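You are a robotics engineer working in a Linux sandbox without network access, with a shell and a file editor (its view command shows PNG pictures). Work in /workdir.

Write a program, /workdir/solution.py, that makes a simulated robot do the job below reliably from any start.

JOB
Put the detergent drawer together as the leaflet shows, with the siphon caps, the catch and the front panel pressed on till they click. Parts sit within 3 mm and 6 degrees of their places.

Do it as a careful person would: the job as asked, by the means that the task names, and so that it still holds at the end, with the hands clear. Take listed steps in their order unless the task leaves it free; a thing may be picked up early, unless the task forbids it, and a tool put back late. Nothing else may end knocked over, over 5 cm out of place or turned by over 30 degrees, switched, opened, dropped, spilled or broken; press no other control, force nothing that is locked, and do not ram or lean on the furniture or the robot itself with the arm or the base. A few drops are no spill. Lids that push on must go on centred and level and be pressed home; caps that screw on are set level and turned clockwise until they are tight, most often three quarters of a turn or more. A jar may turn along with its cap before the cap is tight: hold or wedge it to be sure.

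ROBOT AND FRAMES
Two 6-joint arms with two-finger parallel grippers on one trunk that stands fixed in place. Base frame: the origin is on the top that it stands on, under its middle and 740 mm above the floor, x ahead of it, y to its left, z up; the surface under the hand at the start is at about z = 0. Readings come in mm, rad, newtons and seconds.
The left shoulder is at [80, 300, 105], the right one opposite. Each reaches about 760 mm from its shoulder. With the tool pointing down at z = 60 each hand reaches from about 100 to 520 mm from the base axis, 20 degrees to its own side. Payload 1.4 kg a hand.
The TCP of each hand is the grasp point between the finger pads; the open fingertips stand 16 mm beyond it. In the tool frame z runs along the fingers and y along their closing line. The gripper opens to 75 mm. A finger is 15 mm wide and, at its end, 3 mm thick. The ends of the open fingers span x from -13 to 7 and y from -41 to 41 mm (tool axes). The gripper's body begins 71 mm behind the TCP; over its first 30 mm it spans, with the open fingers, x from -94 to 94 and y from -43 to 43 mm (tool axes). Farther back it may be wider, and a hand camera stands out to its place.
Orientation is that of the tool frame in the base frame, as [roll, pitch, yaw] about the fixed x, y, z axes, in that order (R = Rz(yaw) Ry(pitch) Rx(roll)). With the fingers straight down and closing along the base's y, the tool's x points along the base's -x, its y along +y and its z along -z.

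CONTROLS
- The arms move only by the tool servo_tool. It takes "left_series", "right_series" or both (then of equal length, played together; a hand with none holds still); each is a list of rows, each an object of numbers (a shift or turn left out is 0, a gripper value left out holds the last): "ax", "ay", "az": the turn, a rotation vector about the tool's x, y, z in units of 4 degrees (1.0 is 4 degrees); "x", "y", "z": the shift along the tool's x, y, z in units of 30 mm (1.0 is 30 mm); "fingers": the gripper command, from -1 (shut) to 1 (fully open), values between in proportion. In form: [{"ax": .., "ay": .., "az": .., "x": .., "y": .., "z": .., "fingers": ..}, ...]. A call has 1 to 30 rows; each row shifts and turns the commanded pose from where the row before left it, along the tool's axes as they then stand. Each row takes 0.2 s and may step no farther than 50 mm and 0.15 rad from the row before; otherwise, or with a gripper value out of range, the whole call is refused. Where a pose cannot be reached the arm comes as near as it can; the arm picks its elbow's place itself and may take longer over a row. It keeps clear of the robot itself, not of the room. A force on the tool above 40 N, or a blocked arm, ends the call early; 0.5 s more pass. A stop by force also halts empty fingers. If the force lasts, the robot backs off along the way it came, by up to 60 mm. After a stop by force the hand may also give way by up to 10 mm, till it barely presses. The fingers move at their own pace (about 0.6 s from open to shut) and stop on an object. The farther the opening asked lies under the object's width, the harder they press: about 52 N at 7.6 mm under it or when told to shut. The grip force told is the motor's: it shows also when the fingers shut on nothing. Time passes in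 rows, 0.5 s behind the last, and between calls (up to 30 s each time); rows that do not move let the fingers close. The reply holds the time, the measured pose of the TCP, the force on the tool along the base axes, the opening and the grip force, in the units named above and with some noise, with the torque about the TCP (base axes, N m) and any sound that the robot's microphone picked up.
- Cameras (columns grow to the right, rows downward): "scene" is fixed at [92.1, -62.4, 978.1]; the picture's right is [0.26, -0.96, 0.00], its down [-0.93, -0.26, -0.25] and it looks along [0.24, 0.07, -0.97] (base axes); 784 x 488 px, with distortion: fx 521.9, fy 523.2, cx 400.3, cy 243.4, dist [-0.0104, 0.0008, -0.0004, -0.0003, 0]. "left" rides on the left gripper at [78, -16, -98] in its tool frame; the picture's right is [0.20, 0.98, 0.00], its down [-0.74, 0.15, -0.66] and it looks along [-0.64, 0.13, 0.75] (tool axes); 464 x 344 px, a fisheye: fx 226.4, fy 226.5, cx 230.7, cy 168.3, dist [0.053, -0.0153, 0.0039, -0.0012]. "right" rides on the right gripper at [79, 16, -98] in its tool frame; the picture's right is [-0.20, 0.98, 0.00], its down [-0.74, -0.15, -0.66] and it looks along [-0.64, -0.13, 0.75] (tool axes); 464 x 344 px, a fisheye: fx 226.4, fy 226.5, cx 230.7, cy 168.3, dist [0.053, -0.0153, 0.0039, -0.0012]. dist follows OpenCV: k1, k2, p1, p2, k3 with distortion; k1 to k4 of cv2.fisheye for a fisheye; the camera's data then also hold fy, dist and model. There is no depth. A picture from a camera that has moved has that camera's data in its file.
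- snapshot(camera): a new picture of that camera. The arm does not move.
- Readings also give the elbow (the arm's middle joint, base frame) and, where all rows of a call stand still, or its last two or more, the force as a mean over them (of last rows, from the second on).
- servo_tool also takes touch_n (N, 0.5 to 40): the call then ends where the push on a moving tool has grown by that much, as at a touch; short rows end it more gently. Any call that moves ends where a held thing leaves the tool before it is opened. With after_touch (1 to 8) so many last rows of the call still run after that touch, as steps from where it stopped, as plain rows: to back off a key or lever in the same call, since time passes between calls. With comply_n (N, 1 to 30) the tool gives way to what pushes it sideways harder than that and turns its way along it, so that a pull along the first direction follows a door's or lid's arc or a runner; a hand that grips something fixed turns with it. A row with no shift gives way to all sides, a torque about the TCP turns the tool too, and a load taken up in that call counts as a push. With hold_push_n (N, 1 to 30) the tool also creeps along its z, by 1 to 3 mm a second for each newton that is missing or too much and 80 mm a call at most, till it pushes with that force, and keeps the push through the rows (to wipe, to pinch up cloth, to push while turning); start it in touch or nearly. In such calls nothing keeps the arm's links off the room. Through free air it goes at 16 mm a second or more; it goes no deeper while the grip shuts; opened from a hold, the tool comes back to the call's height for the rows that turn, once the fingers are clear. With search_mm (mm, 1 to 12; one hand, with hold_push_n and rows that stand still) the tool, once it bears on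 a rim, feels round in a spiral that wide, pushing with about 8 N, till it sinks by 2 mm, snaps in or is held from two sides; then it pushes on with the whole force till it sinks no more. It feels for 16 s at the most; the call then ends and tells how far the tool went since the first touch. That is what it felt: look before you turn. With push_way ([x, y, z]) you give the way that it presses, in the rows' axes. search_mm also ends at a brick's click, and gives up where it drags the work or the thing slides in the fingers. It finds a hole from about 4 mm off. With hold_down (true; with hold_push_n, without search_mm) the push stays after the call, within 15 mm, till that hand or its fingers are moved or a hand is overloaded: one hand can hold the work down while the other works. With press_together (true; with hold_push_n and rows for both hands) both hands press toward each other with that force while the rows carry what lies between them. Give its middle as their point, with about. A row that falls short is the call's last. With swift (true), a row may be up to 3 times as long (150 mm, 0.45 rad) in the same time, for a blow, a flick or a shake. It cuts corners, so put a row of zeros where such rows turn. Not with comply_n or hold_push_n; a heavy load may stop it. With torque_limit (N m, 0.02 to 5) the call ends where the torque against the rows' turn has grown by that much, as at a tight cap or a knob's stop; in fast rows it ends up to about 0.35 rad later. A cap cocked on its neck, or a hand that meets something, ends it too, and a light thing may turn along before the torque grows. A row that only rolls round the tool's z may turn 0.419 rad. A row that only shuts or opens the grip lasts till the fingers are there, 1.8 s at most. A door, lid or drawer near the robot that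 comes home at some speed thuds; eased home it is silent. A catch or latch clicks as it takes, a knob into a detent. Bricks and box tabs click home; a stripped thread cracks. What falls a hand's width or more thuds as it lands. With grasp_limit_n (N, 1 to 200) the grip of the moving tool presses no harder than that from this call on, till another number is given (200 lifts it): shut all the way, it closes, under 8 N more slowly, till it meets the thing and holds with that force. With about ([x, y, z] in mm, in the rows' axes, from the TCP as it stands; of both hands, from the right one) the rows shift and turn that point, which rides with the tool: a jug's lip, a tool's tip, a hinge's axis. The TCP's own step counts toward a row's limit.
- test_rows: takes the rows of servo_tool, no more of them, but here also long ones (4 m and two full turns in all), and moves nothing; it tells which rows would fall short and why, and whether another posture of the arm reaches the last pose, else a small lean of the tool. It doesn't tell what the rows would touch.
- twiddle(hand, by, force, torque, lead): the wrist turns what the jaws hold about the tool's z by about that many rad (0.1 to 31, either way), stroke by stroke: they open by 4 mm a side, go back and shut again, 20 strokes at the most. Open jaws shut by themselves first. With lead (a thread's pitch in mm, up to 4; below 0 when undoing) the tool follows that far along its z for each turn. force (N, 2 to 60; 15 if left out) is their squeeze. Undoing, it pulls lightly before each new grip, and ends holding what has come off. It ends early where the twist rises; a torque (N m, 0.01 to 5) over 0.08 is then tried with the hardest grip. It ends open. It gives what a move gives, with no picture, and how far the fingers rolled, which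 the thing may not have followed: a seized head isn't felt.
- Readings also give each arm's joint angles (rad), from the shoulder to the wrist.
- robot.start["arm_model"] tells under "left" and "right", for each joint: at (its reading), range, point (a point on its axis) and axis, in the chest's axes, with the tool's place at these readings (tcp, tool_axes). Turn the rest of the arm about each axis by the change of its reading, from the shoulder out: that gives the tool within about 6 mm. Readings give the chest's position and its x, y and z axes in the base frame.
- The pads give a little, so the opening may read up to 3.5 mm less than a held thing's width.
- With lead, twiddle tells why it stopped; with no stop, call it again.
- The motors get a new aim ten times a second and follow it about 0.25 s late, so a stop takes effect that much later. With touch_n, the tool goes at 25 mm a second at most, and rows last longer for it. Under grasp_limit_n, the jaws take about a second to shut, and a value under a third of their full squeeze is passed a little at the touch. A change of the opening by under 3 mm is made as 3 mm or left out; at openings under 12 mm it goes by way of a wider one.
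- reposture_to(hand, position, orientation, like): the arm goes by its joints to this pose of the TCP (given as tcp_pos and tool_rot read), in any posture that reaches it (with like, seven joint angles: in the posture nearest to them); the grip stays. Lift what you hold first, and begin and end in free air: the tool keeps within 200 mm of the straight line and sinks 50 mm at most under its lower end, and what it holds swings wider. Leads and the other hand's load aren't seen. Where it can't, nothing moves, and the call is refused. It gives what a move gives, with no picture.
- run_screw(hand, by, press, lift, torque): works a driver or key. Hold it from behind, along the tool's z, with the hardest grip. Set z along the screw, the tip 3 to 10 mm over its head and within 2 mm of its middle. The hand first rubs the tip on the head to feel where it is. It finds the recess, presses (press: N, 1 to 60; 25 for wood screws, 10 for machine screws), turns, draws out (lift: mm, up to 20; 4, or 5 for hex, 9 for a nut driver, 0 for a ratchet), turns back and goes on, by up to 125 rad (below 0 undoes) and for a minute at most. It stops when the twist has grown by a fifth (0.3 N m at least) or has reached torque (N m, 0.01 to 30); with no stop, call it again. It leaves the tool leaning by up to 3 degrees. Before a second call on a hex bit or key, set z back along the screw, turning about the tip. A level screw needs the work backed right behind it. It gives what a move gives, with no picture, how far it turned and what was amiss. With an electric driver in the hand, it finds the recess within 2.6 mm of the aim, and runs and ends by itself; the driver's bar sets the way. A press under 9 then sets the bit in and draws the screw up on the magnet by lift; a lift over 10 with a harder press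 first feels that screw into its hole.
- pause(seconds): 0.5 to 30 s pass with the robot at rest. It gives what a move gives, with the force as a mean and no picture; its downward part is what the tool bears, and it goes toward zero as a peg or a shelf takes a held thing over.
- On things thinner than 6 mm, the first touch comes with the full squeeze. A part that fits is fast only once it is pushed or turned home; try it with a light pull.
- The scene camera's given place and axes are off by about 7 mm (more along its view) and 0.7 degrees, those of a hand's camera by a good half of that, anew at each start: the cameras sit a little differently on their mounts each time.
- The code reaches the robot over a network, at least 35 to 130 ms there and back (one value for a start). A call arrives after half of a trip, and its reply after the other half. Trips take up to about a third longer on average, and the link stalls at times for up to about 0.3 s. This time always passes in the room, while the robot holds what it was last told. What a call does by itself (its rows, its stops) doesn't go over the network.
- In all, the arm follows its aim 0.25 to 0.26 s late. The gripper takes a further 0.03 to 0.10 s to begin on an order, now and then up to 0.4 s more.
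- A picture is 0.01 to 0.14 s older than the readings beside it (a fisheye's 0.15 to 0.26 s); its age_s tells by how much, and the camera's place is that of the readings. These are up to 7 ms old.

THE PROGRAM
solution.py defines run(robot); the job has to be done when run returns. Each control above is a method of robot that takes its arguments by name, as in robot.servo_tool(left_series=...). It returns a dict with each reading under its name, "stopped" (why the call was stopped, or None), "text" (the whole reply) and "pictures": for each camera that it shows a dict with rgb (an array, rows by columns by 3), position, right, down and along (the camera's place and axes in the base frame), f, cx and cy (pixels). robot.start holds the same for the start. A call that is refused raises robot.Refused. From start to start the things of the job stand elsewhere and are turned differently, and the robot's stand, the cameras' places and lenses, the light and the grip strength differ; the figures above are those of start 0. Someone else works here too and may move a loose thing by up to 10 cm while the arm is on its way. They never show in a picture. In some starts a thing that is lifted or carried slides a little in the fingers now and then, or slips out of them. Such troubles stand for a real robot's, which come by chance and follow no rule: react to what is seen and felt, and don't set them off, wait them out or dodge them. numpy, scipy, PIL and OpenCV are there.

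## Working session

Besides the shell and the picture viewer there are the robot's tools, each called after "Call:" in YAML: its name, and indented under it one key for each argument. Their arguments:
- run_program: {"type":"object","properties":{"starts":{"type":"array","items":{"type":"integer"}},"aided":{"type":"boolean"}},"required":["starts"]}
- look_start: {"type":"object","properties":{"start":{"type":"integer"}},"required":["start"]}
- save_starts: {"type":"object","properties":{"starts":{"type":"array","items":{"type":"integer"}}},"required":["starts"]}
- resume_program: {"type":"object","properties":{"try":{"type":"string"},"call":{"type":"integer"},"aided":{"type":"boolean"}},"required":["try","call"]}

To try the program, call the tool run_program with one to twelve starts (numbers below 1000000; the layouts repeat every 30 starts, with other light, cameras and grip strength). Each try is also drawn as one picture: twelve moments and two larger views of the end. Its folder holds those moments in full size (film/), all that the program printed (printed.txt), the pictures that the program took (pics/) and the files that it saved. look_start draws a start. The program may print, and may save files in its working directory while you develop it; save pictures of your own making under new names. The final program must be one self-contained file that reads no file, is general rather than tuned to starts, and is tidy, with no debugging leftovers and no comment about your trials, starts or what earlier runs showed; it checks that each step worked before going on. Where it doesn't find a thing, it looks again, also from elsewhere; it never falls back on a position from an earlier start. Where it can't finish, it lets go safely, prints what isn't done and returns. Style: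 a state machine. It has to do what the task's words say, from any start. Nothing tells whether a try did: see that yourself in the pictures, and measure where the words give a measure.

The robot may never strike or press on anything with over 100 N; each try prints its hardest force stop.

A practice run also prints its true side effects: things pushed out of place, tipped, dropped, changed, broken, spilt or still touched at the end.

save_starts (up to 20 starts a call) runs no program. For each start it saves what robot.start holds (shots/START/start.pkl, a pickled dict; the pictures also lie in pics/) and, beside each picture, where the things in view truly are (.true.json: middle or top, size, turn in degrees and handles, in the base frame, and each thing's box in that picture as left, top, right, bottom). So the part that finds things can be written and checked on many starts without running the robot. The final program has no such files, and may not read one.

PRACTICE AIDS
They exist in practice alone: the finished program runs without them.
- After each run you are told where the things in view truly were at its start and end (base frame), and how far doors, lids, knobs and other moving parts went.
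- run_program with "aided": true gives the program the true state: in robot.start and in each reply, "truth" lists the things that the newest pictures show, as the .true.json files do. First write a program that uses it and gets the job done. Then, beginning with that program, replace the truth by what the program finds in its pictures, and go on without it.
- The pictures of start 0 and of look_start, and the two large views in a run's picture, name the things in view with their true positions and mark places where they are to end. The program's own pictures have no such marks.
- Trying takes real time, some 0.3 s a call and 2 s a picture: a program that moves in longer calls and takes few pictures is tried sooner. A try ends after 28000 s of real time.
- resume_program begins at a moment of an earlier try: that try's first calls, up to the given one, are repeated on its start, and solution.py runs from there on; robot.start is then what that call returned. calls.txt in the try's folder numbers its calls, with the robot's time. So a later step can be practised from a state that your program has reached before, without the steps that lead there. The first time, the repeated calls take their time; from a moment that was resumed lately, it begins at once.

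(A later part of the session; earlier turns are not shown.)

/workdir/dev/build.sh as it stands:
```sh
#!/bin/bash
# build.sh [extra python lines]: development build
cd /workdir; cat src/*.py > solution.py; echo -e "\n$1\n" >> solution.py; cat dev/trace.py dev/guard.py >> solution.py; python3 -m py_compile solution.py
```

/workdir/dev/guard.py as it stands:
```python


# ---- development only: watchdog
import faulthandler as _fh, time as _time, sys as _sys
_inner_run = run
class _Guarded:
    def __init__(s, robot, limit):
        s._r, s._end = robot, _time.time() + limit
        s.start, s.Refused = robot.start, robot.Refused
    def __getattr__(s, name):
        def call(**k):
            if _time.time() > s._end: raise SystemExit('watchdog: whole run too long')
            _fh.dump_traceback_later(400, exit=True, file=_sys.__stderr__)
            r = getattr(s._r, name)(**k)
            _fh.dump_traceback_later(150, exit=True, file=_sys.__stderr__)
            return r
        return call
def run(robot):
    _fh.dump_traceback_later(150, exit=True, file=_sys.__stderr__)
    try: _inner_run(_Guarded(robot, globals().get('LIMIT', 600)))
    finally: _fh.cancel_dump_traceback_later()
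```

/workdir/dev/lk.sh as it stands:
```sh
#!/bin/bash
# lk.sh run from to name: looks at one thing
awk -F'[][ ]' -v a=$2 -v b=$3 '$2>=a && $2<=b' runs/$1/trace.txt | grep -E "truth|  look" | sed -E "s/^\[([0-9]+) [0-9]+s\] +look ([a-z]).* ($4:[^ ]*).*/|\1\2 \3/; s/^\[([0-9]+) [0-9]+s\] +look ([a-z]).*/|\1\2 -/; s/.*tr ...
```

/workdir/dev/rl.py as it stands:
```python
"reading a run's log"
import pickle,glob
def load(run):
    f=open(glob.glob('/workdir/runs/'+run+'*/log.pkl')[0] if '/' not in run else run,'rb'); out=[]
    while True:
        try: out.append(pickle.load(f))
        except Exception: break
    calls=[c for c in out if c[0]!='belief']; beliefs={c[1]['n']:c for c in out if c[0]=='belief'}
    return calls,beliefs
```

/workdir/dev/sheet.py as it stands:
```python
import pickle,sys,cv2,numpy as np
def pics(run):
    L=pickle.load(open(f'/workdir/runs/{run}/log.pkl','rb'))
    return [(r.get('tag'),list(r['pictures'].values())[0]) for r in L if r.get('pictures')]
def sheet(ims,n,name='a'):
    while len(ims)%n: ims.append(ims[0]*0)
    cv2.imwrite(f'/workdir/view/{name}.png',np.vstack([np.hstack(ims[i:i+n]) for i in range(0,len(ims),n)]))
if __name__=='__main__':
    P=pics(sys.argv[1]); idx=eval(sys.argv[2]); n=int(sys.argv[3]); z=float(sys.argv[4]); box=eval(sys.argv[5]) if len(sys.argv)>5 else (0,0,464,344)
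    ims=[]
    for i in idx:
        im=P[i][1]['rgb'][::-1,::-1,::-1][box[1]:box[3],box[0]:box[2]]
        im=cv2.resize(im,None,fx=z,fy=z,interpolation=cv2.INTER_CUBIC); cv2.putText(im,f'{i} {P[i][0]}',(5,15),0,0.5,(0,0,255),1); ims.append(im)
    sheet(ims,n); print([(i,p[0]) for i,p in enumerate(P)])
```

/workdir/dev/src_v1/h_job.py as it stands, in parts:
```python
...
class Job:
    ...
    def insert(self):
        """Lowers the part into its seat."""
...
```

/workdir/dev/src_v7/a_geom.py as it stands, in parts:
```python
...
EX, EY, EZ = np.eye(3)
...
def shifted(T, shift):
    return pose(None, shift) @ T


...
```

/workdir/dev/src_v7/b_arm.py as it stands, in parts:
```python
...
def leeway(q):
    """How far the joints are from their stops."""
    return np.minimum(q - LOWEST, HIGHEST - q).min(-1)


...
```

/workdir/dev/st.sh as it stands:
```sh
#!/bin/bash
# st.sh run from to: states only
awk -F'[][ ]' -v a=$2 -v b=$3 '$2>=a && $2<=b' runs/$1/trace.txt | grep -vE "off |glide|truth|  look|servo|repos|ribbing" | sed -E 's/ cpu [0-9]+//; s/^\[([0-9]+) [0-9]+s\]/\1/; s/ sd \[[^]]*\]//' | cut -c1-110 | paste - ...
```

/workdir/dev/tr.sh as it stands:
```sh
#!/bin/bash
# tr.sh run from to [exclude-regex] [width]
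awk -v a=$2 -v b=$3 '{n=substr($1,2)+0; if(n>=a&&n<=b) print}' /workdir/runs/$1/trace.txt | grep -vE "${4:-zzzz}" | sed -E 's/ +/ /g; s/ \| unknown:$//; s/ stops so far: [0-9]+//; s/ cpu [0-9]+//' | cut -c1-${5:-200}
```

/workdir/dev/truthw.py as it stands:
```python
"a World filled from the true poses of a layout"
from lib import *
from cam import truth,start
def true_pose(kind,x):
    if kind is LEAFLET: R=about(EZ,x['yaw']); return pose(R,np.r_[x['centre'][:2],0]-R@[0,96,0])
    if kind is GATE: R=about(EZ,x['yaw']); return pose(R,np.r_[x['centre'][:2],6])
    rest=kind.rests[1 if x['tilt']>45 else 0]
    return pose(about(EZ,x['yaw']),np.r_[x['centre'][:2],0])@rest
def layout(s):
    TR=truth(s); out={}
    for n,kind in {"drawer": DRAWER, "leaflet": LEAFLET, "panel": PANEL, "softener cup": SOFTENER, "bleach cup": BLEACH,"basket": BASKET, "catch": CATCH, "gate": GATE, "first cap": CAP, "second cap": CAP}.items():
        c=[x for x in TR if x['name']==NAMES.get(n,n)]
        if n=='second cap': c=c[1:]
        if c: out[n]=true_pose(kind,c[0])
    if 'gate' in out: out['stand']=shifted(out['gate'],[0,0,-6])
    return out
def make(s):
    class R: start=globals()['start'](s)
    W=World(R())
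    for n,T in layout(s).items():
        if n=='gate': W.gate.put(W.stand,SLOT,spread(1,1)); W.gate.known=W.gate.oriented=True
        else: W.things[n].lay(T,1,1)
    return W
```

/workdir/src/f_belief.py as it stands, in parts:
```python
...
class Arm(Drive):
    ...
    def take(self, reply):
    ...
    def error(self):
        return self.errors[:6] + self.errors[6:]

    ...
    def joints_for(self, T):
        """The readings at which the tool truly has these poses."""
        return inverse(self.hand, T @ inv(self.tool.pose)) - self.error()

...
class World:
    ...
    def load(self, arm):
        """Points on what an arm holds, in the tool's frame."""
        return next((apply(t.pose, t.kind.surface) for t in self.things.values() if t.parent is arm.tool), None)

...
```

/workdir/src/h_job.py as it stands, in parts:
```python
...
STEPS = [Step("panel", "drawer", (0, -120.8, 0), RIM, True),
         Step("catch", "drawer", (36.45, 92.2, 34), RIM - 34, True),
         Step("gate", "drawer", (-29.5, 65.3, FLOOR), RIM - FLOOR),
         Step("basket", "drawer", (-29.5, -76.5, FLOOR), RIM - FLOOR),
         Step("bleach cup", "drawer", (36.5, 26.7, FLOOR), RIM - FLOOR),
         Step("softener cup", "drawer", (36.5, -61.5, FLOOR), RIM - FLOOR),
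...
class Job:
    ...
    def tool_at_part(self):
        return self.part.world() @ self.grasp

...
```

```bash
cd /workdir; sed -n 331,640p src/h_job.py
```

```text
            world.look(arm, [part])
            if not part.known or part.oriented:
                return self.plan
            rays_used = np.vstack([rays_used, unit(part.middle() - world.camera.world()[:3, 3])])
            if world.face(part):
                break
        part.oriented = True
        return self.plan

    def reach(self):
        """Goes over the part and makes sure that it is still there."""
        world, part = self.world, self.part
        before = part.world()
        if not self.go_over(before @ self.grasp, OPEN):
            self.shun(before @ self.grasp)
            return self.plan
        world.look(self.arm, self.around(part.middle()))
        if not world.seen(part):
            self.shun(before @ self.grasp, 0.7)
            return self.inspect
        return self.straddle if part.oriented and apart(part.kind, before, part.world()) < 12 else self.plan

    def straddle(self):
        """Comes down with a finger on either side of the part."""
        world, arm, part, goal = self.world, self.arm, self.part, self.tool_at_part
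        width = self.opening(goal())
        if width is None:
            self.shun(goal())
            return self.plan
        self.descend(shifted(goal(), (self.take.stroke + 6) * EZ), width)
        height = 0.3
        for tolerance in (2.5, 2.5, 4):
            if not (self.come_down(goal, self.take.stroke - 2, [part], 1.6) and part.oriented):
                return self.back_off
            self.sink(goal(), height, 5)
            world.look(arm, [part])
            if 1.2 < self.height_over(goal()) < 6:
                arm.creep(arm.joints_for(shifted(arm.tool.world(), -self.height_over(goal()) * EZ)))
            if abs(self.height_over(goal())) < tolerance and self.beside(goal()) < tolerance:
                return self.grip
            height += np.clip(-self.height_over(goal()), 0, 6)
            part.unsettle(1, 2)
            self.sink(goal(), self.take.stroke, 8)
        self.shun(goal())
        return self.back_off

    def grip(self):
        """Shuts the fingers on the part and lifts it."""
        arm, width = self.arm, self.arm.width
        arm.fingers(max(self.width - 8, 0))
        if self.holds() and -3.8 < arm.width - self.width < 2.2:
            self.world.pinch(self.part, arm, self.grasp)
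            self.rise(arm)
            return self.carry
        arm.fingers(width)
        self.shun(self.tool_at_part())
        self.part.unsettle(3, 5)
        return self.back_off

    def back_off(self):
        """Draws the empty hand up and looks at the part anew; unless that fits well, without regard to where it was."""
        world, part = self.world, self.part
        self.rise(self.arm)
        world.look(self.arm, [part])
        if world.seen(part) and part.score < 0.85 and not part.parent:
            world.seek(part)
        return self.plan

    def carry(self):
        """Takes the part over its place, and sees whether it can still be left there."""
        world, arm, part = self.world, self.arm, self.part
        world.look(arm, [part])
        if self.holds() and self.can_leave() and self.go_over(self.tool_at_place(), round(arm.width)):
            before = self.tool_at_place()
            part.unsettle(0.5, 1)
            world.look(arm, self.around(self.place()[:3, 3]))
            if self.final and not world.seen(world.drawer) and not world.seen(self.host):
                world.look(None, [])
            free = self.final or Room(world).gap(apply(self.place(), part.kind.surface), 7) > -1
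            if self.holds() and free and self.can_leave():
                if np.linalg.norm(self.tool_at_place()[:3, 3] - before[:3, 3]) > 15:
                    return self.carry
                return self.watch if self.final else self.set_down
        return self.put_away if self.holds() else self.lose

    def put_away(self):
        """Gives up the place that was planned for the part in the hand, and finds it one on the table."""
        self.shun(self.tool_at_place())
        self.plans, self.final = self.plans + 1, False
        stations = (plan_set_down(self.world, self.arm, self.part, grasp, self.width, self.rng) for grasp in (inv(self.part.pose), self.grasp))
        station = next(filter(None, stations), None)
        if station is None or self.plans > 2 * MOST_PLANS:
            return self.lower_here
        self.leave = station
        return self.carry

    def lower_here(self):
        """Lowers the part onto whatever is below it."""
        arm = self.arm
        gap = Room(self.world).gap(apply(arm.tool.world(), np.vstack([self.world.load(arm), tip_points(OPEN)])), 2)
        self.sink(shifted(arm.tool.world(), -gap * EZ), 0, 5)
        return self.release

    def set_down(self):
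        """Stands or lays the part on the table."""
        self.descend(shifted(self.tool_at_place(), 20 * EZ), round(self.arm.width))
        self.come_down(self.tool_at_place, 9, [self.part], 3)
        if not self.holds():
            return self.lose
        self.sink(self.tool_at_place(), -2, 2.5)
        return self.release

    def watch(self):
        """Comes down near the seat, and has the other hand's camera watch from the side."""
        world, arm, part = self.world, self.arm, self.part
        self.descend(shifted(self.tool_at_place(), (self.step.entry + 16) * EZ), round(arm.width))
        own = unit((part.middle() - arm.camera.world()[:3, 3]) * [1, 1, 0])
        points = apply(shifted(part.world(), -12 * EZ), part.kind.surface)
        self.helper = self.view([arm.other], points, (200, 330), lambda rays: 2 * (rays @ own) ** 2 + 2 * (rays[:, 2] + 0.6) ** 2)
        if self.helper:
            world.look(self.helper, [part, self.host])
        return self.hook if part.kind is PANEL else self.enter

    def enter(self):
        """Lines the part up and tries its seat lightly; each time a little farther off the aim."""
        aside = about(EZ, 137.5 * self.taps)[:, 0] * 0.55 * np.sqrt(max(self.taps - 1, 0))

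        def goal():
            return shifted(self.tool_at_place(), aside)

        if not self.come_down(goal, self.step.entry + HOVER, [self.part, self.host], 0.9, self.helper):
            return self.start_over
        if self.sink(goal(), self.step.inside - 8, 2.5) < self.step.inside - 2.2:
            return self.lower
        self.taps += 1
        self.world.drawer.unsettle(0.5, 0.3)
        self.part.unsettle(0.3, 0.7)
        return self.enter if self.taps % 4 and self.taps < MOST_TAPS else self.start_over

    def hook(self):
        """Hooks the panel over one end of the drawer's plate, levels it over the other end, and draws the drawer back."""
        world, arm, drawer, rooms = self.world, self.arm, self.world.drawer, {}
        self.taps += 3
        self.berth = drawer.world() if self.berth is None else self.berth
        for self.side in (1, -1):
            low = self.tool_hooking(*HOOKING[1])
            corner = apply(low @ self.part.pose, grid([85 * self.side], (-20, 10), [0]))
            rooms[self.side] = min(self.room_at(low), Room(world, drawer).gap(corner, 7), 10) + self.rng.random()
        self.side = max(rooms, key=rooms.get)
        self.glide(arm.tool.world(), shifted(self.tool_hooking(*HOOKING[0]), 10 * EZ), 8)
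        if not self.come_down(lambda: self.tool_hooking(*HOOKING[0]), 0, [self.part], 1.5, self.helper):
            return self.start_over
        way = [self.tool_hooking(*point) for point in HOOKING]
        for start, end in zip(way, way[1:]):
            self.glide(start, end, 2.5)
            if self.height_over(way[1]) > 9:
                return self.start_over
        hooked = self.height_over(way[-1]) < 6
        if hooked:
            if self.room_at(self.berth @ inv(drawer.pose) @ self.tool_at_place()) > 0:
                drawer.pose = self.berth
            self.glide(way[-1], self.tool_hooking(0, 0, 18, 0, 0), 3)
        else:
            drawer.pose = drawer.pose @ nudge([-7 * self.side, 9, 0, 0, 0, 0])
        drawer.unsettle(4, 2)
        world.look(arm, [self.part])
        return self.lower if hooked else self.start_over

    def start_over(self):
        """Lifts the part clear of its seat for another try."""
        if not self.holds():
            return self.lose
        self.taps += 1
        self.world.drawer.unsettle(2, 1)
        self.part.unsettle(1, 2)
        self.rise(self.arm)
        return self.carry if self.taps < MOST_TAPS else self.put_away

    def lower(self):
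        """Slides the part down its seat."""
        tool = self.arm.tool.world()
        height = self.sink(shifted(tool, -self.height_over(self.tool_at_place()) * EZ), self.spare or -3, 3)
        if not self.holds() or height > self.spare + min(12, self.step.entry / 3):
            self.taps += 2
            return self.start_over
        return self.press if self.step.clicks else self.release

    def press(self):
        """Presses the part home, no harder than the grip holds."""
        self.bear_down(PAD, PRESS_IN_GRIP)
        return self.release

    def release(self):
        """Lets go and draws the hand up."""
        world, arm, part = self.world, self.arm, self.part
        arm.relax()
        if self.final:
            world.drawer.unsettle(1.5, 0.7)
            world.look(arm, [part])
            self.drop_into_seat()
        else:
            part.lay(part.world(), 3, 4)
        tool, place = arm.tool.world(), part.world()
        arm.fingers(self.opening(tool) or self.width + 8)
        if not self.final and catches(part.kind, inv(place) @ tool, arm.width, place[2, :3], 2):
            self.glide(tool, tool @ pose(None, -12 * EZ), 4)
        self.rise(arm)
        world.drawer.unsettle(0.5, 0.3)
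        world.look(arm, [part])
        return self.check if self.final else self.plan

    def check(self):
        """Sees whether the part sits where it belongs; what has clicked does."""
        world, part, camera = self.world, self.part, self.helper
        if self.arm.clicked and self.step.clicks:
            return self.accept
        rays_used = np.zeros((1, 3))
        for _ in range(3):
            camera = camera or self.view(world.arms, apply(part.world(), part.kind.surface), (170, 280),
                                         lambda rays: (rays @ rays_used.T > 0.85).sum(1) + 3 * np.abs(rays[:, 2] + 0.6))
            world.look(camera, [part])
            rays_used, camera = np.vstack([rays_used, unit(part.middle() - world.camera.world()[:3, 3])]), None
            beside, above, turned = self.misfit()
            lined_up = part.look > 0 and beside < 3.5 and turned < 5.5
            if lined_up and abs(above) < 2.5 and world.belief.cov[part.rows, part.rows][2, 2] < 1.2:
                break
        if not part.look or beside > 8:
            return self.lose
        if lined_up and (2.5 < above < 14 or self.step.clicks and above < 14) and self.pushes < MOST_PUSHES:
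            return self.push
        if not lined_up or above > 2.5:
            return self.plan
        if self.step.clicks:
            print("no click was heard from the", part.name)
        return self.accept

    def push(self):
        """Pushes on the part's top with shut fingers."""
        world, part = self.world, self.part
        self.pushes += 1
        plan = plan_push(world, part)
        if plan is None:
            return self.check
        self.arm, self.grasp, tip = plan
        self.arm.clicked, self.helper, goal = False, None, self.tool_at_part
        if self.go_over(goal(), 0):
            self.descend(shifted(goal(), 16 * EZ), 0)
            if self.come_down(goal, 7, [part], 1.5):
                self.sink(goal(), -2, 2.5)
                self.bear_down(tip, PRESS_WITH_TIPS if self.step.clicks else PRESS_LIGHTLY)
                self.arm.relax()
                self.drop_into_seat()
            self.rise(self.arm)
            world.drawer.unsettle(0.5, 0.3)
        return self.check

    def accept(self):
        """The step is done."""
        self.part.put(self.host, self.seat, spread([0.7, 0.7, 0.3], [0.4, 0.4, 1]))
        self.part.fitted = True
        self.steps.pop(0)
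        return self.next_step

    def lose(self):
        """The part has left the fingers, or isn't where it was left."""
        part = self.part
        over_seat = part.held() and self.final and self.misfit()[0] < 5 and self.misfit()[1] < self.step.entry
        if over_seat:
            self.drop_into_seat()
        else:
            part.move_to(None)
            part.known = False
        self.rise(self.arm)
        return self.check if over_seat else self.search

    def recover(self):
        """After a halt: gets clear, with the part unless it is in place, and avoids that posture from now on."""
        arm, part = self.halted, self.part
        arm.shunned.append((arm.q, 3))
        if part and part.parent is arm.tool:
            placing = self.interrupted in (self.lower, self.press, self.release, self.set_down, self.lower_here)
            if self.holds() and placing and (arm.clicked or self.height_over(self.tool_at_place()) < 6):
                return self.release
            self.taps += 2
            return self.start_over
        if arm.squeeze > 10 and arm.width > 1.5:
            arm.fingers(arm.width + 8)
        self.rise(arm)
        if not part or not self.steps:
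            return self.search if self.steps else self.finish
        if part.held():
            return self.start_over
        return self.check if part.parent is self.host and self.interrupted not in (self.reach, self.straddle, self.grip) else self.inspect

    def abandon(self):
        """After too many halts: leaves the remaining steps, and has the part in the hand put away."""
        self.undone += [step.part for step in self.steps[1:]]
        del self.steps[1:]
        self.plans, self.taps, self.pushes = max(self.plans, MOST_PLANS), MOST_TAPS, MOST_PUSHES
        return self.recover

    def finish(self):
        for arm in self.world.arms:
            self.park(arm)


def run(robot):
    Job(robot).run()
```

```bash
cd /workdir; dev/build.sh "LIMIT=5400\nOVERLAYS=True"; cd dev; time python3 smoke.py 0 2>&1 | tail -20
```

```text
[194 0s] finish second cap cpu 19
[196 0s] plans/taps panel:3/3 catch:1/0 gate:1/0 basket:1/0 bleach:1/0 softener:1/0 first:1/0 second:2/0
real	0m19.563s
user	0m18.933s
sys	0m0.781s
```

```bash
cd /workdir; dev/st.sh 027_start186 105 140 220; echo; dev/st.sh 027_start184 135 175 220
```

```text
105 carry gate|108 watch gate|111 enter gate|115   sink to 34.0 got 38.5|115 lower gate|116   sink to -3.0 got 0.0|116 release gate|121 check gate|122 checked gate taps 0 [ 0.2  -0.27  0.31 -0.02  0.04  0.18]  accept|122

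135 carry catch|139 watch catch|142 enter catch|149   sink to 4.0 got 3.1|149 lower catch|150   sink to -3.0 got 1.2|150 press catch|154 recover catch|154 release catch|159 check catch|160 checked catch taps 0 [ 0.3  -0.
```

```bash
cd /workdir; cat dev/st.sh; cat dev/t.sh; dev/st.sh 027_start186 120 150 2000; echo; dev/t.sh 027_start186 122 135; grep -n "halted" runs/027_start186/printed.txt runs/027_start184/printed.txt
```

```text
#!/bin/bash
# st.sh run from to: states only
awk -F'[][ ]' -v a=$2 -v b=$3 '$2>=a && $2<=b' runs/$1/trace.txt | grep -vE "off |glide|truth|  look|servo|repos|ribbing" | sed -E 's/ cpu [0-9]+//; s/^\[([0-9]+) [0-9]+s\]/\1/; s/ sd \[[^]]*\]//' | cut -c1-110 | paste -sd'|' | cut -c1-${4:-4000}
#!/bin/bash
# t.sh run from to [exclude]: short trace
dev/tr.sh $1 $2 $3 "${4:-look|truth}" 400 | sed -E 's/ sd \[[^]]*\]//; s/ lead \[[^]]*\]//; s/ inhand $//; s/^\[([0-9]+) [0-9]+s\]/\1/; s/servo //; s/ rows / /; s/; the commanded.*//; s/, the hardest at.*//; s/, / /g; s/\[ /[/g' | cut -c1-${5:-170}
121 check gate|122 checked gate taps 0 [ 0.2  -0.27  0.31 -0.02  0.04  0.18]  accept|122 accept gate|122 next_step gate|122 plan basket|122 plan basket left w 50 pad [  0. -11.  57.] -15 -15 [529. 427.  28.] final|122 reach basket|125 straddle basket|127 recover basket|128 recover basket|129 inspect basket|131 plan basket|131 plan basket left w 50 pad [ 0.  0. 57.] -15 -15 [537. 431.  28.] final|131 reach basket|133 straddle basket|141   sink to 0.3 got -1.4|142 grip basket|144 carry basket|147 watch basket|150 enter basket

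122 checked gate taps 0 [0.2 -0.27 0.31 -0.02 0.04 0.18] accept
122 accept gate
122 next_step gate
122 plan basket
122 plan basket left w 50 pad [0. -11. 57.] -15 -15 [529. 427. 28.] final
122 reach basket
123 r 28 [273.1 -444.2 390.7] F [0.9 0.8 3.9] w 0.0 40.5 
124 l 22 [566.1 424.0 123.9] F [-8.9 -2.5 -4.9] w 74.2 0.0 
125 straddle basket
126 l 4 [568.5 426.2 45.4] F [-3.5 -1.7 -3.2] w 70.4 0.1 
127 l 8 [565.3 428.7 21.2] F [-8.6 -2.5 0.6] w 70.1 0.1 stopped in row 3 (left hand): the force on the tool passed its limit at 40 N (the readings are from after the stop
127 recover basket
128 l 11 [566.8 429.2 21.7] F [8.7 1.9 1.7] w 70.1 0.1 stopped in row 2 (left hand): the force on the tool passed its limit at 40 N (the readings are from after the stop)
128 recover basket
129 l 11 [570.1 430.0 132.8] F [8.7 3.1 3.0] w 70.4 0.3
129 inspect basket
130 l 17 [555.4 433.4 161.6] F [8.0 3.2 2.8] w 0.0 42.1
131 plan basket
131 plan basket left w 50 pad [0. 0. 57.] -15 -15 [537. 431. 28.] final
131 reach basket
132 l 18 [549.0 422.0 128.5] F [-4.0 -0.1 -0.8] w 74.9 0.2
133 straddle basket
134 l 5 [546.5 418.3 103.4] F [10.0 3.5 3.5] w 69.8 0.1
135 l 8 [547.5 419.2 98.1] F [8.5 3.3 1.6] w 69.8 0.0
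runs/027_start186/printed.txt:1:halted: left arm: stopped in row 3 (left hand): the force on the tool passed its limit at 40 N (the readings are from after the stop); the commanded pose is now the measured one
runs/027_start186/printed.txt:3:halted: left arm: stopped in row 2 (left hand): the force on the tool passed its limit at 40 N (the readings are from after the stop); the commanded pose is now the measured one
runs/027_start184/printed.txt:1:halted: right arm: stopped in row 3 (right hand): the arm was blocked; the commanded pose is now the measured one
```

```bash
cd /workdir/dev; (timeout 570 python3 fake.py 'range(0,15)' > /tmp/f1.txt 2>&1 &  timeout 570 python3 fake.py 'range(15,30)' > /tmp/f2.txt 2>&1; wait); tail -n 20 /tmp/f1.txt /tmp/f2.txt | cut -c1-200
```

```text
==> /tmp/f1.txt <==
0 rows 2057 calls 196 pics 114 sim 529 cpu 19
1 rows 2406 calls 229 pics 128 sim 619 cpu 22
2 rows 2556 calls 242 pics 137 sim 656 cpu 24
3 rows 2309 calls 218 pics 121 sim 593 cpu 19 noway:catch
4 rows 2453 calls 232 pics 130 sim 630 cpu 18
5 rows 1856 calls 179 pics 107 sim 479 cpu 9
6 rows 1989 calls 185 pics 107 sim 509 cpu 14
7 rows 2281 calls 217 pics 123 sim 586 cpu 15
8 rows 2068 calls 196 pics 107 sim 531 cpu 12
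9 rows 1919 calls 184 pics 107 sim 494 cpu 9
10 rows 2122 calls 201 pics 116 sim 545 cpu 15
11 rows 1942 calls 182 pics 107 sim 498 cpu 9
12 rows 2418 calls 228 pics 130 sim 620 cpu 18
13 rows 2526 calls 242 pics 137 sim 650 cpu 20 noway:basket
14 rows 2140 calls 203 pics 116 sim 550 cpu 14

==> /tmp/f2.txt <==
15 rows 2362 calls 222 pics 123 sim 606 cpu 23
16 rows 2453 calls 232 pics 130 sim 630 cpu 19
17 rows 1845 calls 173 pics 96 sim 473 cpu 11 nohelper:softener cup nohelper:second cap
18 rows 2018 calls 187 pics 107 sim 516 cpu 10
19 rows 2038 calls 187 pics 107 sim 520 cpu 14
20 rows 1969 calls 187 pics 107 sim 506 cpu 10
21 rows 2226 calls 214 pics 122 sim 574 cpu 18
22 rows 2205 calls 204 pics 116 sim 563 cpu 14
23 rows 1803 calls 171 pics 100 sim 463 cpu 12
24 rows 1981 calls 186 pics 107 sim 508 cpu 13
25 rows 1961 calls 186 pics 108 sim 504 cpu 11
26 rows 2453 calls 232 pics 128 sim 630 cpu 21
27 rows 2232 calls 214 pics 122 sim 575 cpu 17
28 rows 2061 calls 199 pics 114 sim 532 cpu 13
29 rows 2001 calls 185 pics 107 sim 511 cpu 9
```

```bash
cd /workdir; dev/lk.sh 027_start186 0 134 basket | cut -c1-220; grep -n "basket" runs/027_start186/trace.txt | head -40 | cut -c1-220
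```

```text
|3s 0.81/100% (0 -8 -0 t0/0 y-83/98) |4l 0.91/100% (-8 -1 -0 t0/0 y-83/98) |5r - |7l - |10r 0.73/41% (-17 10 -0 t0/0 y-81/98) |12s 0.82/100% (-17 10 -0 t0/0 y-81/98) |14l - |16l - |18l - |21l - |23l - |27l - |29l - |33r 
4:[3 13s]   look scene fingers:0.57/62% fingers:0.57/62% drawer:0.92/100% softener:0.86/100% bleach:0.90/100% basket:0.81/100% catch:0.90/100% stand:0.73/100% gate:0.80/76% first:0.74/100% second:0.72/100%  | unknown: le
5:[3 13s]     vs truth drawer(-3 -8 0 t0/0 y-100/-99) softener(-3 -11 -0 t0/0 y61/-118) bleach(-1 -8 -0 t0/0 y3/-177) basket(0 -8 -0 t0/0 y-83/98) catch(-3 -9 -0 t0/0 y77/-99)  gate(-3 -10 -0 t2/3 y89/-90) first(-4 -8 -1
6:[4 13s]   look left drawer:0.92/87% bleach:0.83/55% basket:0.91/100% softener:0.90/93% first:0.70/100% second:0.67/100% stand:0.89/75% gate:0.74/76% catch:0.92/100%  | unknown: leaflet panel
7:[4 13s]     vs truth drawer(-8 -1 0 t0/0 y-100/-99) softener(-8 -3 -0 t0/0 y62/-118) bleach(-8 -1 -0 t0/0 y3/-177) basket(-8 -1 -0 t0/0 y-83/98) catch(-9 -3 -0 t0/0 y82/-99)  gate(-8 -4 -0 t3/3 y89/-90) first(-10 -3 -0
15:[10 48s]   look right drawer:0.72/54% stand:0.87/37% first:0.65/84% softener:0.73/100% second:0.63/100% basket:0.73/41% catch:0.77/100% leaflet:0.86/84%  | unknown:
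16:[10 48s]     vs truth drawer(-12 4 -0 t0/0 y-98/-99)  softener(-7 7 -0 t0/0 y63/-118) basket(-17 10 -0 t0/0 y-81/98) catch(-8 5 -0 t0/0 y84/-99)  first(-9 2 -0 t0/0 y-2/-69) second(-10 8 -0 t86/86 y-28/-121)
18:[12 54s]   look scene drawer:0.93/100% softener:0.86/100% stand:0.79/88% gate:0.81/77% bleach:0.92/100% first:0.78/100% basket:0.82/100% second:0.76/100% leaflet:0.77/99% catch:0.94/100% panel:0.60/100%  | unknown:
19:[12 54s]     vs truth drawer(-12 4 -0 t0/0 y-98/-99)  panel(-19 3 -0 t0/0 y-102/-103) softener(-6 8 -0 t0/0 y63/-118) bleach(-16 6 -0 t0/0 y4/-177) basket(-17 10 -0 t0/0 y-81/98) catch(-8 5 -0 t0/0 y83/-99)  gate(-4 4
262:[122 246s] plan basket cpu 45
263:[122 246s] plan basket left w 50 pad [  0. -11.  57.] -15 -15 [529. 427.  28.] final
264:[122 246s] reach basket cpu 46
267:[125 258s]   look left basket:0.94/100% leaflet:0.97/25%  | unknown:
268:[125 258s]     vs truth  basket(-7 16 0 t0/0 y99/98)
269:[125 258s] straddle basket cpu 46
272:[127 261s] recover basket cpu 46
274:[128 262s] recover basket cpu 46
276:[129 265s] inspect basket cpu 46
278:[131 269s]   look left basket:0.89/100% leaflet:0.98/21%  | unknown:
279:[131 269s]     vs truth  basket(-9 15 0 t0/0 y99/98)
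280:[131 269s] plan basket cpu 47
281:[131 269s] plan basket left w 50 pad [ 0.  0. 57.] -15 -15 [537. 431.  28.] final
282:[131 269s] reach basket cpu 47
284:[133 274s]   look left basket:0.94/100% leaflet:0.98/25%  | unknown:
285:[133 274s]     vs truth  basket(-10 14 0 t0/0 y99/98)
286:[133 274s] straddle basket cpu 47
289:[136 278s]   look left basket:0.93/100%  | unknown:
290:[136 278s]     vs truth basket(-11 13 0 t0/0 y99/98)
293:[138 280s]   look left basket:0.90/100%  | unknown:
294:[138 280s]     vs truth basket(-11 13 0 t0/0 y99/98)
297:[140 283s]   look left basket:0.91/100%  | unknown:
298:[140 283s]     vs truth basket(-11 13 0 t0/0 y99/98)
303:[142 284s]   look left basket:0.86/100%  | unknown:
304:[142 284s]     vs truth basket(-12 13 0 t0/0 y99/98)
306:[142 284s] grip basket cpu 48
309:[144 290s] carry basket cpu 48
310:[145 290s]   look left basket:0.71/90%  | unknown:
311:[145 290s]     vs truth basket(-9 13 2 t7/7 y99/98)
313:[147 294s]   look left drawer:0.94/34% panel:0.86/46% basket:0.76/90% bleach:0.90/88%  | unknown:
314:[147 294s]     vs truth drawer(-12 4 0 t0/0 y-98/-99) panel(-13 1 1 t0/0 y-98/-99) bleach(-15 6 -0 t0/0 y5/-177) basket(-12 3 1 t1/1 y82/80)
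315:[147 294s] watch basket cpu 48
```

```bash
cd /workdir; cat dev/trace.py; cat dev/ov.py; ls runs/027_start186 | head; ls runs/027_start186/pics | head -5
```

```text
# ---- development only: tracing
import pickle as _pk, time as _tm, os as _os
_os.makedirs('ov', exist_ok=True)
_LOG = open('log.pkl', 'wb'); _FULL = open('trace.txt', 'w'); _N = [0, 0.0, _tm.process_time()]
np.set_printoptions(linewidth=200, suppress=True, precision=2)
def say(*a, loud=False):
    line = '[%d %.0fs] ' % (_N[0], _N[1]) + ' '.join(str(x) for x in a); _FULL.write(line + '\n'); _FULL.flush()
    if loud: print(line)
def six(v): return np.r_[v[:3], v[3:] / DEG].round(2)
class _Logged:
    def __init__(s, robot): s._r = robot; s.start, s.Refused = robot.start, robot.Refused; _pk.dump(('start', {}, robot.start), _LOG)
    def __getattr__(s, name):
        def call(**k):
            r = getattr(s._r, name)(**k); _N[0] += 1; _N[1] = r.get('time_s', _N[1]); _pk.dump((name, k, r), _LOG); _LOG.flush()
            if name == 'snapshot': _truth[:] = r.get('truth', [])
            else:
                extra = [l for l in r['text'].splitlines() if not l.startswith(('time_s', 'left', 'right', 'chest'))]
                h = k.get('hand') or ('left' if 'left_series' in k else 'right')
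                say('   ', name[:5], h[0], len(k.get(h + '_series', [])), 'rows', r[h + '_tcp_pos'], 'F', r[h + '_contact_force'], 'w', r[h + '_gripper_width'], r[h + '_finger_force'], r['stopped'] or '', *extra)
            return r
        return call
def _overlay(W, z=2):
    v = W.view; im = cv2.resize(v.rgb[:, :, ::-1], None, fx=z, fy=z, interpolation=cv2.INTER_CUBIC); back = inv(W.camera.world())
    for t in W.known():
        if W.seen(t) or t in _tried:
            try: o = Outline(v, t.kind.shape, t.kind.colour, back @ t.world(), t.world()[2, :3], [(a, back @ b, c) for a, b, c in W.screens(t, t.world())])
            except Exception: continue
            for u in o.uv: cv2.circle(im, tuple(int(a) for a in ((u + .5) * z - .5) * 16), 10, (0, 255, 0) if W.seen(t) else (0, 0, 255), -1, cv2.LINE_AA, 4)
    im = im[::-1, ::-1].copy() if v.fisheye else im
    cv2.putText(im, '%d' % _N[0], (5, 25), 0, 0.9, (0, 255, 255), 2); return im
_tried, _notes, _truth, _DONE = [], [], [], []
def _wrap(cls, name, after):
    inner = getattr(cls, name)
    def outer(self, *a, **k):
        r = inner(self, *a, **k); after(self, r, *a, **k); return r
    outer.__name__ = name; setattr(cls, name, outer)
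_NAMES = {'drawer':'detergent drawer','leaflet':'detergent drawer leaflet','panel':'drawer front panel','basket':'tablet basket','catch':'release catch','gate':'liquid gate','first cap':'siphon cap','second cap':'siphon cap'}
def _versus(t):
    c = [x for x in _truth if x['name'] == _NAMES.get(t.name, t.name)]
    if not c or t.kind is LEAFLET: return ''
    m = t.middle(); x = min(c, key=lambda x: np.linalg.norm(m - x['centre'])); T = t.world()
    return '%s(%.0f %.0f %.0f t%.0f/%.0f y%.0f/%.0f)' % (t.name.split()[0], *(m - x['centre']), np.arccos(np.clip(T[2, 2], -1, 1)) / DEG, x['tilt'], np.arctan2(T[1, 0], T[0, 0]) / DEG, x['yaw'])
def _dump(W):
    names = {id(t): n for n, t in W.things.items()}; names.update({id(a.tool): a.hand for a in W.arms})
    return dict(guise=(W.guise.pose, names.get(id(W.guise.parent))), cov=W.belief.cov.copy(), overhead=W.overhead.pose, arms=[(a.q, a.errors.copy(), a.width, a.tool.pose, a.camera.pose) for a in W.arms],
                things={n: ({k: v for k, v in vars(t).items() if k not in ('belief', 'parent', 'kind')}, names.get(id(t.parent))) for n, t in W.things.items()}, looks=W.looks)
_look0 = World.look
def _look1(W, arm=None, only=None):
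    _pk.dump(('belief', dict(arm=arm and arm.hand, only=only and [t.name for t in only], n=_N[0] + 1), _dump(W)), _LOG); return _look0(W, arm, only)
World.look = _look1
def _looked(W, r, arm=None, only=None):
    say('  look', arm.hand if arm else 'scene', ' '.join(_notes), ' '.join('%s:MISS(%.2f)' % (t.name, t.score) for t in set(_tried) if not W.seen(t)), '| unknown:', *[t.name for t in W.things.values() if not t.known])
    if _truth: say('    vs truth', *[_versus(t) for t in W.things.values() if W.seen(t) or t in _tried])
    if OVERLAYS and hasattr(W, "view") and W.looks: cv2.imwrite('ov/%04d.jpg' % _N[0], _overlay(W))
    del _tried[:], _notes[:]
OVERLAYS = globals().get('OVERLAYS', False)
_wrap(World, 'look', _looked)
_wrap(World, 'follow', lambda W, r, t: r or _tried.append(t))
_wrap(World, 'fuse', lambda W, r, s, f, c, sh, su: _notes.append('%s:%.2f/%.0f%%%s' % (getattr(f.parent if f is W.guise else f, 'name', 'fingers').split()[0], s.score, 100 * s.seen, '' if r else '!REJ')))
def _off(J, r, goal):
    T = J.arm.tool.world(); pt = apply(J.part.pose, [0, 0, 0]) if J.part.held() else PAD
    sl = J.part.within(J.host)[1] if J.part.held() else J.arm.tool.within(J.part)[1]
    say('  off %.2f' % r, (apply(T, pt) - apply(goal, pt)).round(2), (turn_of(T[:3, :3] @ goal[:3, :3].T) / DEG).round(2), 'sd', six(np.sqrt(np.diag(sl @ J.world.belief.cov @ sl.T))), 'lead', (J.arm.lead * 1000).round(), 'inhand', six(offset(J.part.pose @ J.grasp)) if J.part.held() else '')
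_wrap(Job, 'beside', _off)
def _seat(J): return ('vs seat', six(offset(inv(J.place()) @ J.part.world()))) if J.part.held() else ()
_wrap(Job, 'sink', lambda J, r, g, h, p: say('  sink to %.1f got %.1f' % (h, r)))
_wrap(Job, 'glide', lambda J, r, a, b, p: say('  glide short by', (apply(b, PAD) - apply(J.arm.tool.world(), PAD)).round(1), *_seat(J)))
_wrap(World, 'face', lambda W, r, t: say('  face', r, _versus(t)))
_rib0 = ribbing
def ribbing(view, T):
    r = _rib0(view, T); say('  ribbing %.2f' % r); return r
_wrap(Job, 'travel', lambda J, r, arm, *a: r or say('  NO ROUTE', arm.hand, loud=True))
_KINDS = {n: v for n, v in list(globals().items()) if isinstance(v, Kind)}
class _Saver(_pk.Pickler):
    def persistent_id(s, o):
        if isinstance(o, _Logged): return 'robot'
        if isinstance(o, View) or getattr(o, '__name__', '') == '<lambda>': return 'none'
        if isinstance(o, Kind): return next(n for n, v in _KINDS.items() if v is o)
        if isinstance(o, Step): return 'step:' + o.part
        if isinstance(o, type) and globals().get(o.__name__) is o: return o.__name__
class _Loader(_pk.Unpickler):
    def persistent_load(s, n): return s.robot if n == 'robot' else None if n == 'none' else next(x for x in _ALL if x.part == n[5:]) if n.startswith('step:') else globals()[n]
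def load_job(path, robot):
    l = _Loader(open(path, 'rb')); l.robot = robot; return l.load()
_ALL = globals().get('_ALL', STEPS)
_os.makedirs('jobs', exist_ok=True)
def _state(name):
    inner = getattr(Job, name)
    def outer(J):
        _Saver(open('jobs/%d_%s.pkl' % (_N[0], name), 'wb')).dump(J)
        say(name, J.part.name if J.part else '', 'cpu %.0f' % (_tm.process_time() - _N[2]), loud=name in ('recover', 'inspect', 'give_up', 'finish', 'lose', 'put_away', 'lower_here', 'push', 'abandon', 'sweep') or name == 'search' and J.part)
        try: r = inner(J)
        except Exception as e:
            if not isinstance(e, Halted): import traceback; say('BUG', traceback.format_exc(), loud=True)
            raise
        if name == 'plan' and r.__name__ == 'reach':
            tl = lambda st: '%+d' % round(np.degrees(np.arccos(-(st.place @ st.grasp)[2, 2])) * np.sign((st.place @ st.grasp)[2, 0] + 1e-9))
            say('plan', J.part.name, J.arm.hand, 'w', J.take.width, 'pad', apply(J.take.grasp, PAD).round(), tl(J.take), tl(J.leave), J.part.middle().round(), 'final' if J.final else J.leave.place[:3, 3].round())
        if name == 'watch' and not J.helper: say('  nohelper')
        if name == 'accept': _DONE.append('%s:%d/%d' % (J.part.name.split()[0], J.plans, J.taps))
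        if name == 'check': say('checked', J.part.name, 'taps', J.taps, six(offset(inv(J.seat) @ J.part.pose)), 'sd', six(np.sqrt(np.diag(J.world.belief.cov)[J.part.rows])), 'click' * J.arm.clicked, r.__name__, loud=r.__name__ in ('plan', 'lose'))
        return r
    outer.__name__ = name; setattr(Job, name, outer)
for _n, _f in list(vars(Job).items()):
    if callable(_f) and _f.__code__.co_argcount == 1 and _n not in ('run', 'holds', 'place', 'tool_at_place', 'tool_at_part', 'can_leave', 'misfit', 'drop_into_seat') and _f.__name__ == _n and _f.__code__.co_name != 'outer' and _f.__code__.co_firstlineno >= Job.survey.__code__.co_firstlineno * (Job.survey.__code__.co_name != 'outer'): _state(_n)
_plain_run = run
_JOB = []
_wrap(Job, '__init__', lambda J, r, robot: _JOB.append(J))
def run(robot):
    try: _run(robot)
    finally: say('plans/taps', *_DONE, loud=True)
    _JOB[0].world.look()
def _run(robot):
    if 'RESUME' not in globals(): return _plain_run(_Logged(robot))
    folder, n, state = RESUME; _N[0] = n
    J = load_job('/workdir/runs/%s/jobs/%d_%s.pkl' % (folder, n, state), _Logged(robot))
    _JOB.append(J); J.survey = globals().get('resumed', lambda J: lambda: getattr(J, state))(J); J.run()
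"ov.py run n n n ...: overlays side by side"
import sys,glob,cv2,numpy as np
d=glob.glob('/workdir/runs/'+sys.argv[1])[0]; ims=[cv2.imread('%s/ov/%04d.jpg'%(d,int(n))) for n in sys.argv[2:]]
ims=[cv2.resize(i,(928,688)) if i.shape[1]!=928 else i for i in ims]
n=2 if len(ims)<5 else 3
while len(ims)%n: ims.append(ims[0]*0)
im=np.vstack([np.hstack(ims[i:i+n]) for i in range(0,len(ims),n)])
if n==3: im=cv2.resize(im,None,fx=2/3,fy=2/3,interpolation=cv2.INTER_AREA)
cv2.imwrite('/workdir/view/a.png',im)
calls.txt
film
film.png
jobs
log.pkl
ov
pics
printed.txt
solution.py
trace.txt
000_left.json
000_left.png
000_right.json
000_right.png
000_scene.json
```

```bash
cd /workdir; cat dev/rw.py | head -40; ls runs/027_start186/jobs | grep -E "^12[0-9]_"
```

```text
"a World restored from a run's belief dump before picture n"
from lib import *
from rl import load
def restore(C,B,n,W=None):
    class R:
        start=C[0][2]
        def snapshot(s,camera): return C[s.n][2]
    if W is None: W=World(R())
    W.robot.n=n; _,k,d=B[n]; c=d['cov']; W.belief.cov=c.copy() if len(c)==STATES else np.insert(np.insert(c,[48]*6,0,0),[48]*6,0,1); W.overhead.pose=d['overhead']; W.looks=d['looks']
    for a,(q,e,w,t,c) in zip(W.arms,d['arms']): a.q,a.errors,a.width,a.tool.pose,a.camera.pose=q,e.copy(),w,t,c
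    par={**W.things,**{a.hand:a.tool for a in W.arms}}
    for name,(v,p) in d['things'].items(): vars(W.things[name]).update({k:x for k,x in v.items() if k!='rows'}); W.things[name].parent=par.get(p)
    if 'guise' in d: W.guise.pose,W.guise.parent=d['guise'][0],par.get(d['guise'][1])
    else:
        for t in W.things.values():
            if t.held(): W.guise.put(t,np.eye(4),misjudgement(t.kind.shape,t.within(t.parent.parent.camera)[0]))
    arm=next((a for a in W.arms if a.hand==k['arm']),None); only=k['only'] and [W.things[x] for x in k['only']]
    return W,arm,only
def setview(W,C,n,arm):
    W.view=View(list(C[n][2]['pictures'].values())[0]); W.camera=arm.camera if arm else W.overhead
121_check.pkl
122_accept.pkl
122_next_step.pkl
122_plan.pkl
122_reach.pkl
125_straddle.pkl
127_recover.pkl
128_recover.pkl
129_inspect.pkl
```

```bash
cd /workdir/dev; cat lib.py | head -30; cat > jl.py <<'EOF'
"load a job pickle without a robot"
import pickle as _pk, lib
from lib import *
G = vars(lib)
class _L(_pk.Unpickler):
    def persistent_load(s, n): return None if n in ('robot', 'none') else next(x for x in STEPS if x.part == n[5:]) if n.startswith('step:') else G[n]
def job(run, name): return _L(open('/workdir/runs/%s/jobs/%s.pkl' % (run, name), 'rb')).load()
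EOF
cat > /tmp/a.py <<'EOF'
import sys; sys.path.insert(0,'/workdir/dev')
from jl import *
np.set_printoptions(linewidth=200, suppress=True, precision=2)
for nm in ('122_reach','125_straddle'):
    J=job('027_start186',nm); g=J.tool_at_part(); print(nm,J.take.stroke, g[:3,3], J.arm.q, J.arm.error())
    for h in (0,10,20,30,40,50): q=J.arm.joints_for(shifted(g,h*EZ)); print(h,q,leeway(q))
EOF
python3 /tmp/a.py
```

```text
import pickle,time,sys,json,glob,os
for f in sorted(glob.glob('/workdir/src/*.py')): exec(compile(open(f).read(),f,'exec'))
np.set_printoptions(linewidth=200,suppress=True,precision=2)
from sheet import sheet
def overlay(W,z=2):
    v=W.view; im=cv2.resize(v.rgb[:,:,::-1],None,fx=z,fy=z,interpolation=cv2.INTER_CUBIC)
    for t in W.known():
        T=t.within(W.camera)[0]
        try: o=Outline(v,t.kind.shape,t.kind.colour,T,t.world()[2,:3],[(a,inv(W.camera.world())@b,c) for a,b,c in W.screens(t,t.world())])
        except Exception as e: continue
        for u in o.uv: cv2.circle(im,tuple(int(a) for a in((u+.5)*z-.5)*16),10,(0,255,0) if W.seen(t) else (0,0,255),-1,cv2.LINE_AA,4)
    return im[::-1,::-1].copy() if v.fisheye else im
NAMES={'drawer':'detergent drawer','leaflet':'detergent drawer leaflet','panel':'drawer front panel','basket':'tablet basket','catch':'release catch','gate':'liquid gate','first cap':'siphon cap','second cap':'siphon cap'}
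def versus(W,truth):
    out=[]
    for n,t in W.things.items():
        c=[x for x in truth if x['name']==NAMES.get(n,n)]
        if not t.known: out.append(n+':?'); continue
        if not c: continue
        m=t.middle(); x=min(c,key=lambda x:np.linalg.norm(m-x['centre'])); tilt=np.degrees(np.arccos(np.clip(t.world()[2,2],-1,1)))
        out.append(f"{n}:{np.linalg.norm((m-x['centre'])[:2]):.0f}"+('' if abs(tilt-x['tilt'])<10 else ' TILT')+f"({t.score:.2f}{'*' if W.seen(t) else ''})")
    return ' '.join(out)
122_reach 20.0 [535.75 428.36  64.22] [ 0.12  0.23  1.62  1.22  1.07 -1.59] [-0.03  0.01  0.    0.06 -0.01 -0.02]
0 [-0.24  0.87  0.8   1.14  1.55 -0.09] 0.3787436705696812
10 [-0.24  0.88  0.74  1.19  1.55 -0.09] 0.31681906246950636
20 [-0.24  0.9   0.66  1.25  1.55 -0.09] 0.24321296057854996
30 [-0.24  0.92  0.57  1.31  1.55 -0.09] 0.15035575202461887
40 [-0.24  0.97  0.43  1.4   1.55 -0.09] 0.012462555258441088
50 [-0.24  1.05 -1.    2.76  1.55 -0.09] -1.4211415610036493
125_straddle 20.0 [545.68 432.69  64.36] [-0.24  0.95  0.45  1.33  1.56 -0.09] [-0.03  0.02  0.    0.06 -0.01 -0.01]
0 [-0.24  0.94  0.64  1.22  1.56 -0.09] 0.2157174180826042
10 [-0.24  0.97  0.55  1.28  1.56 -0.09] 0.12542176898492613
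20 [-0.24  1.02  0.41  1.37  1.56 -0.09] -0.012873568502862198
30 [-0.24  1.09 -1.    2.71  1.56 -0.09] -1.423298180744557
40 [-0.24  1.07 -1.    2.73  1.56 -0.09] -1.423298180744557
50 [-0.24  1.05 -1.    2.75  1.56 -0.09] -1.423298180744557
```

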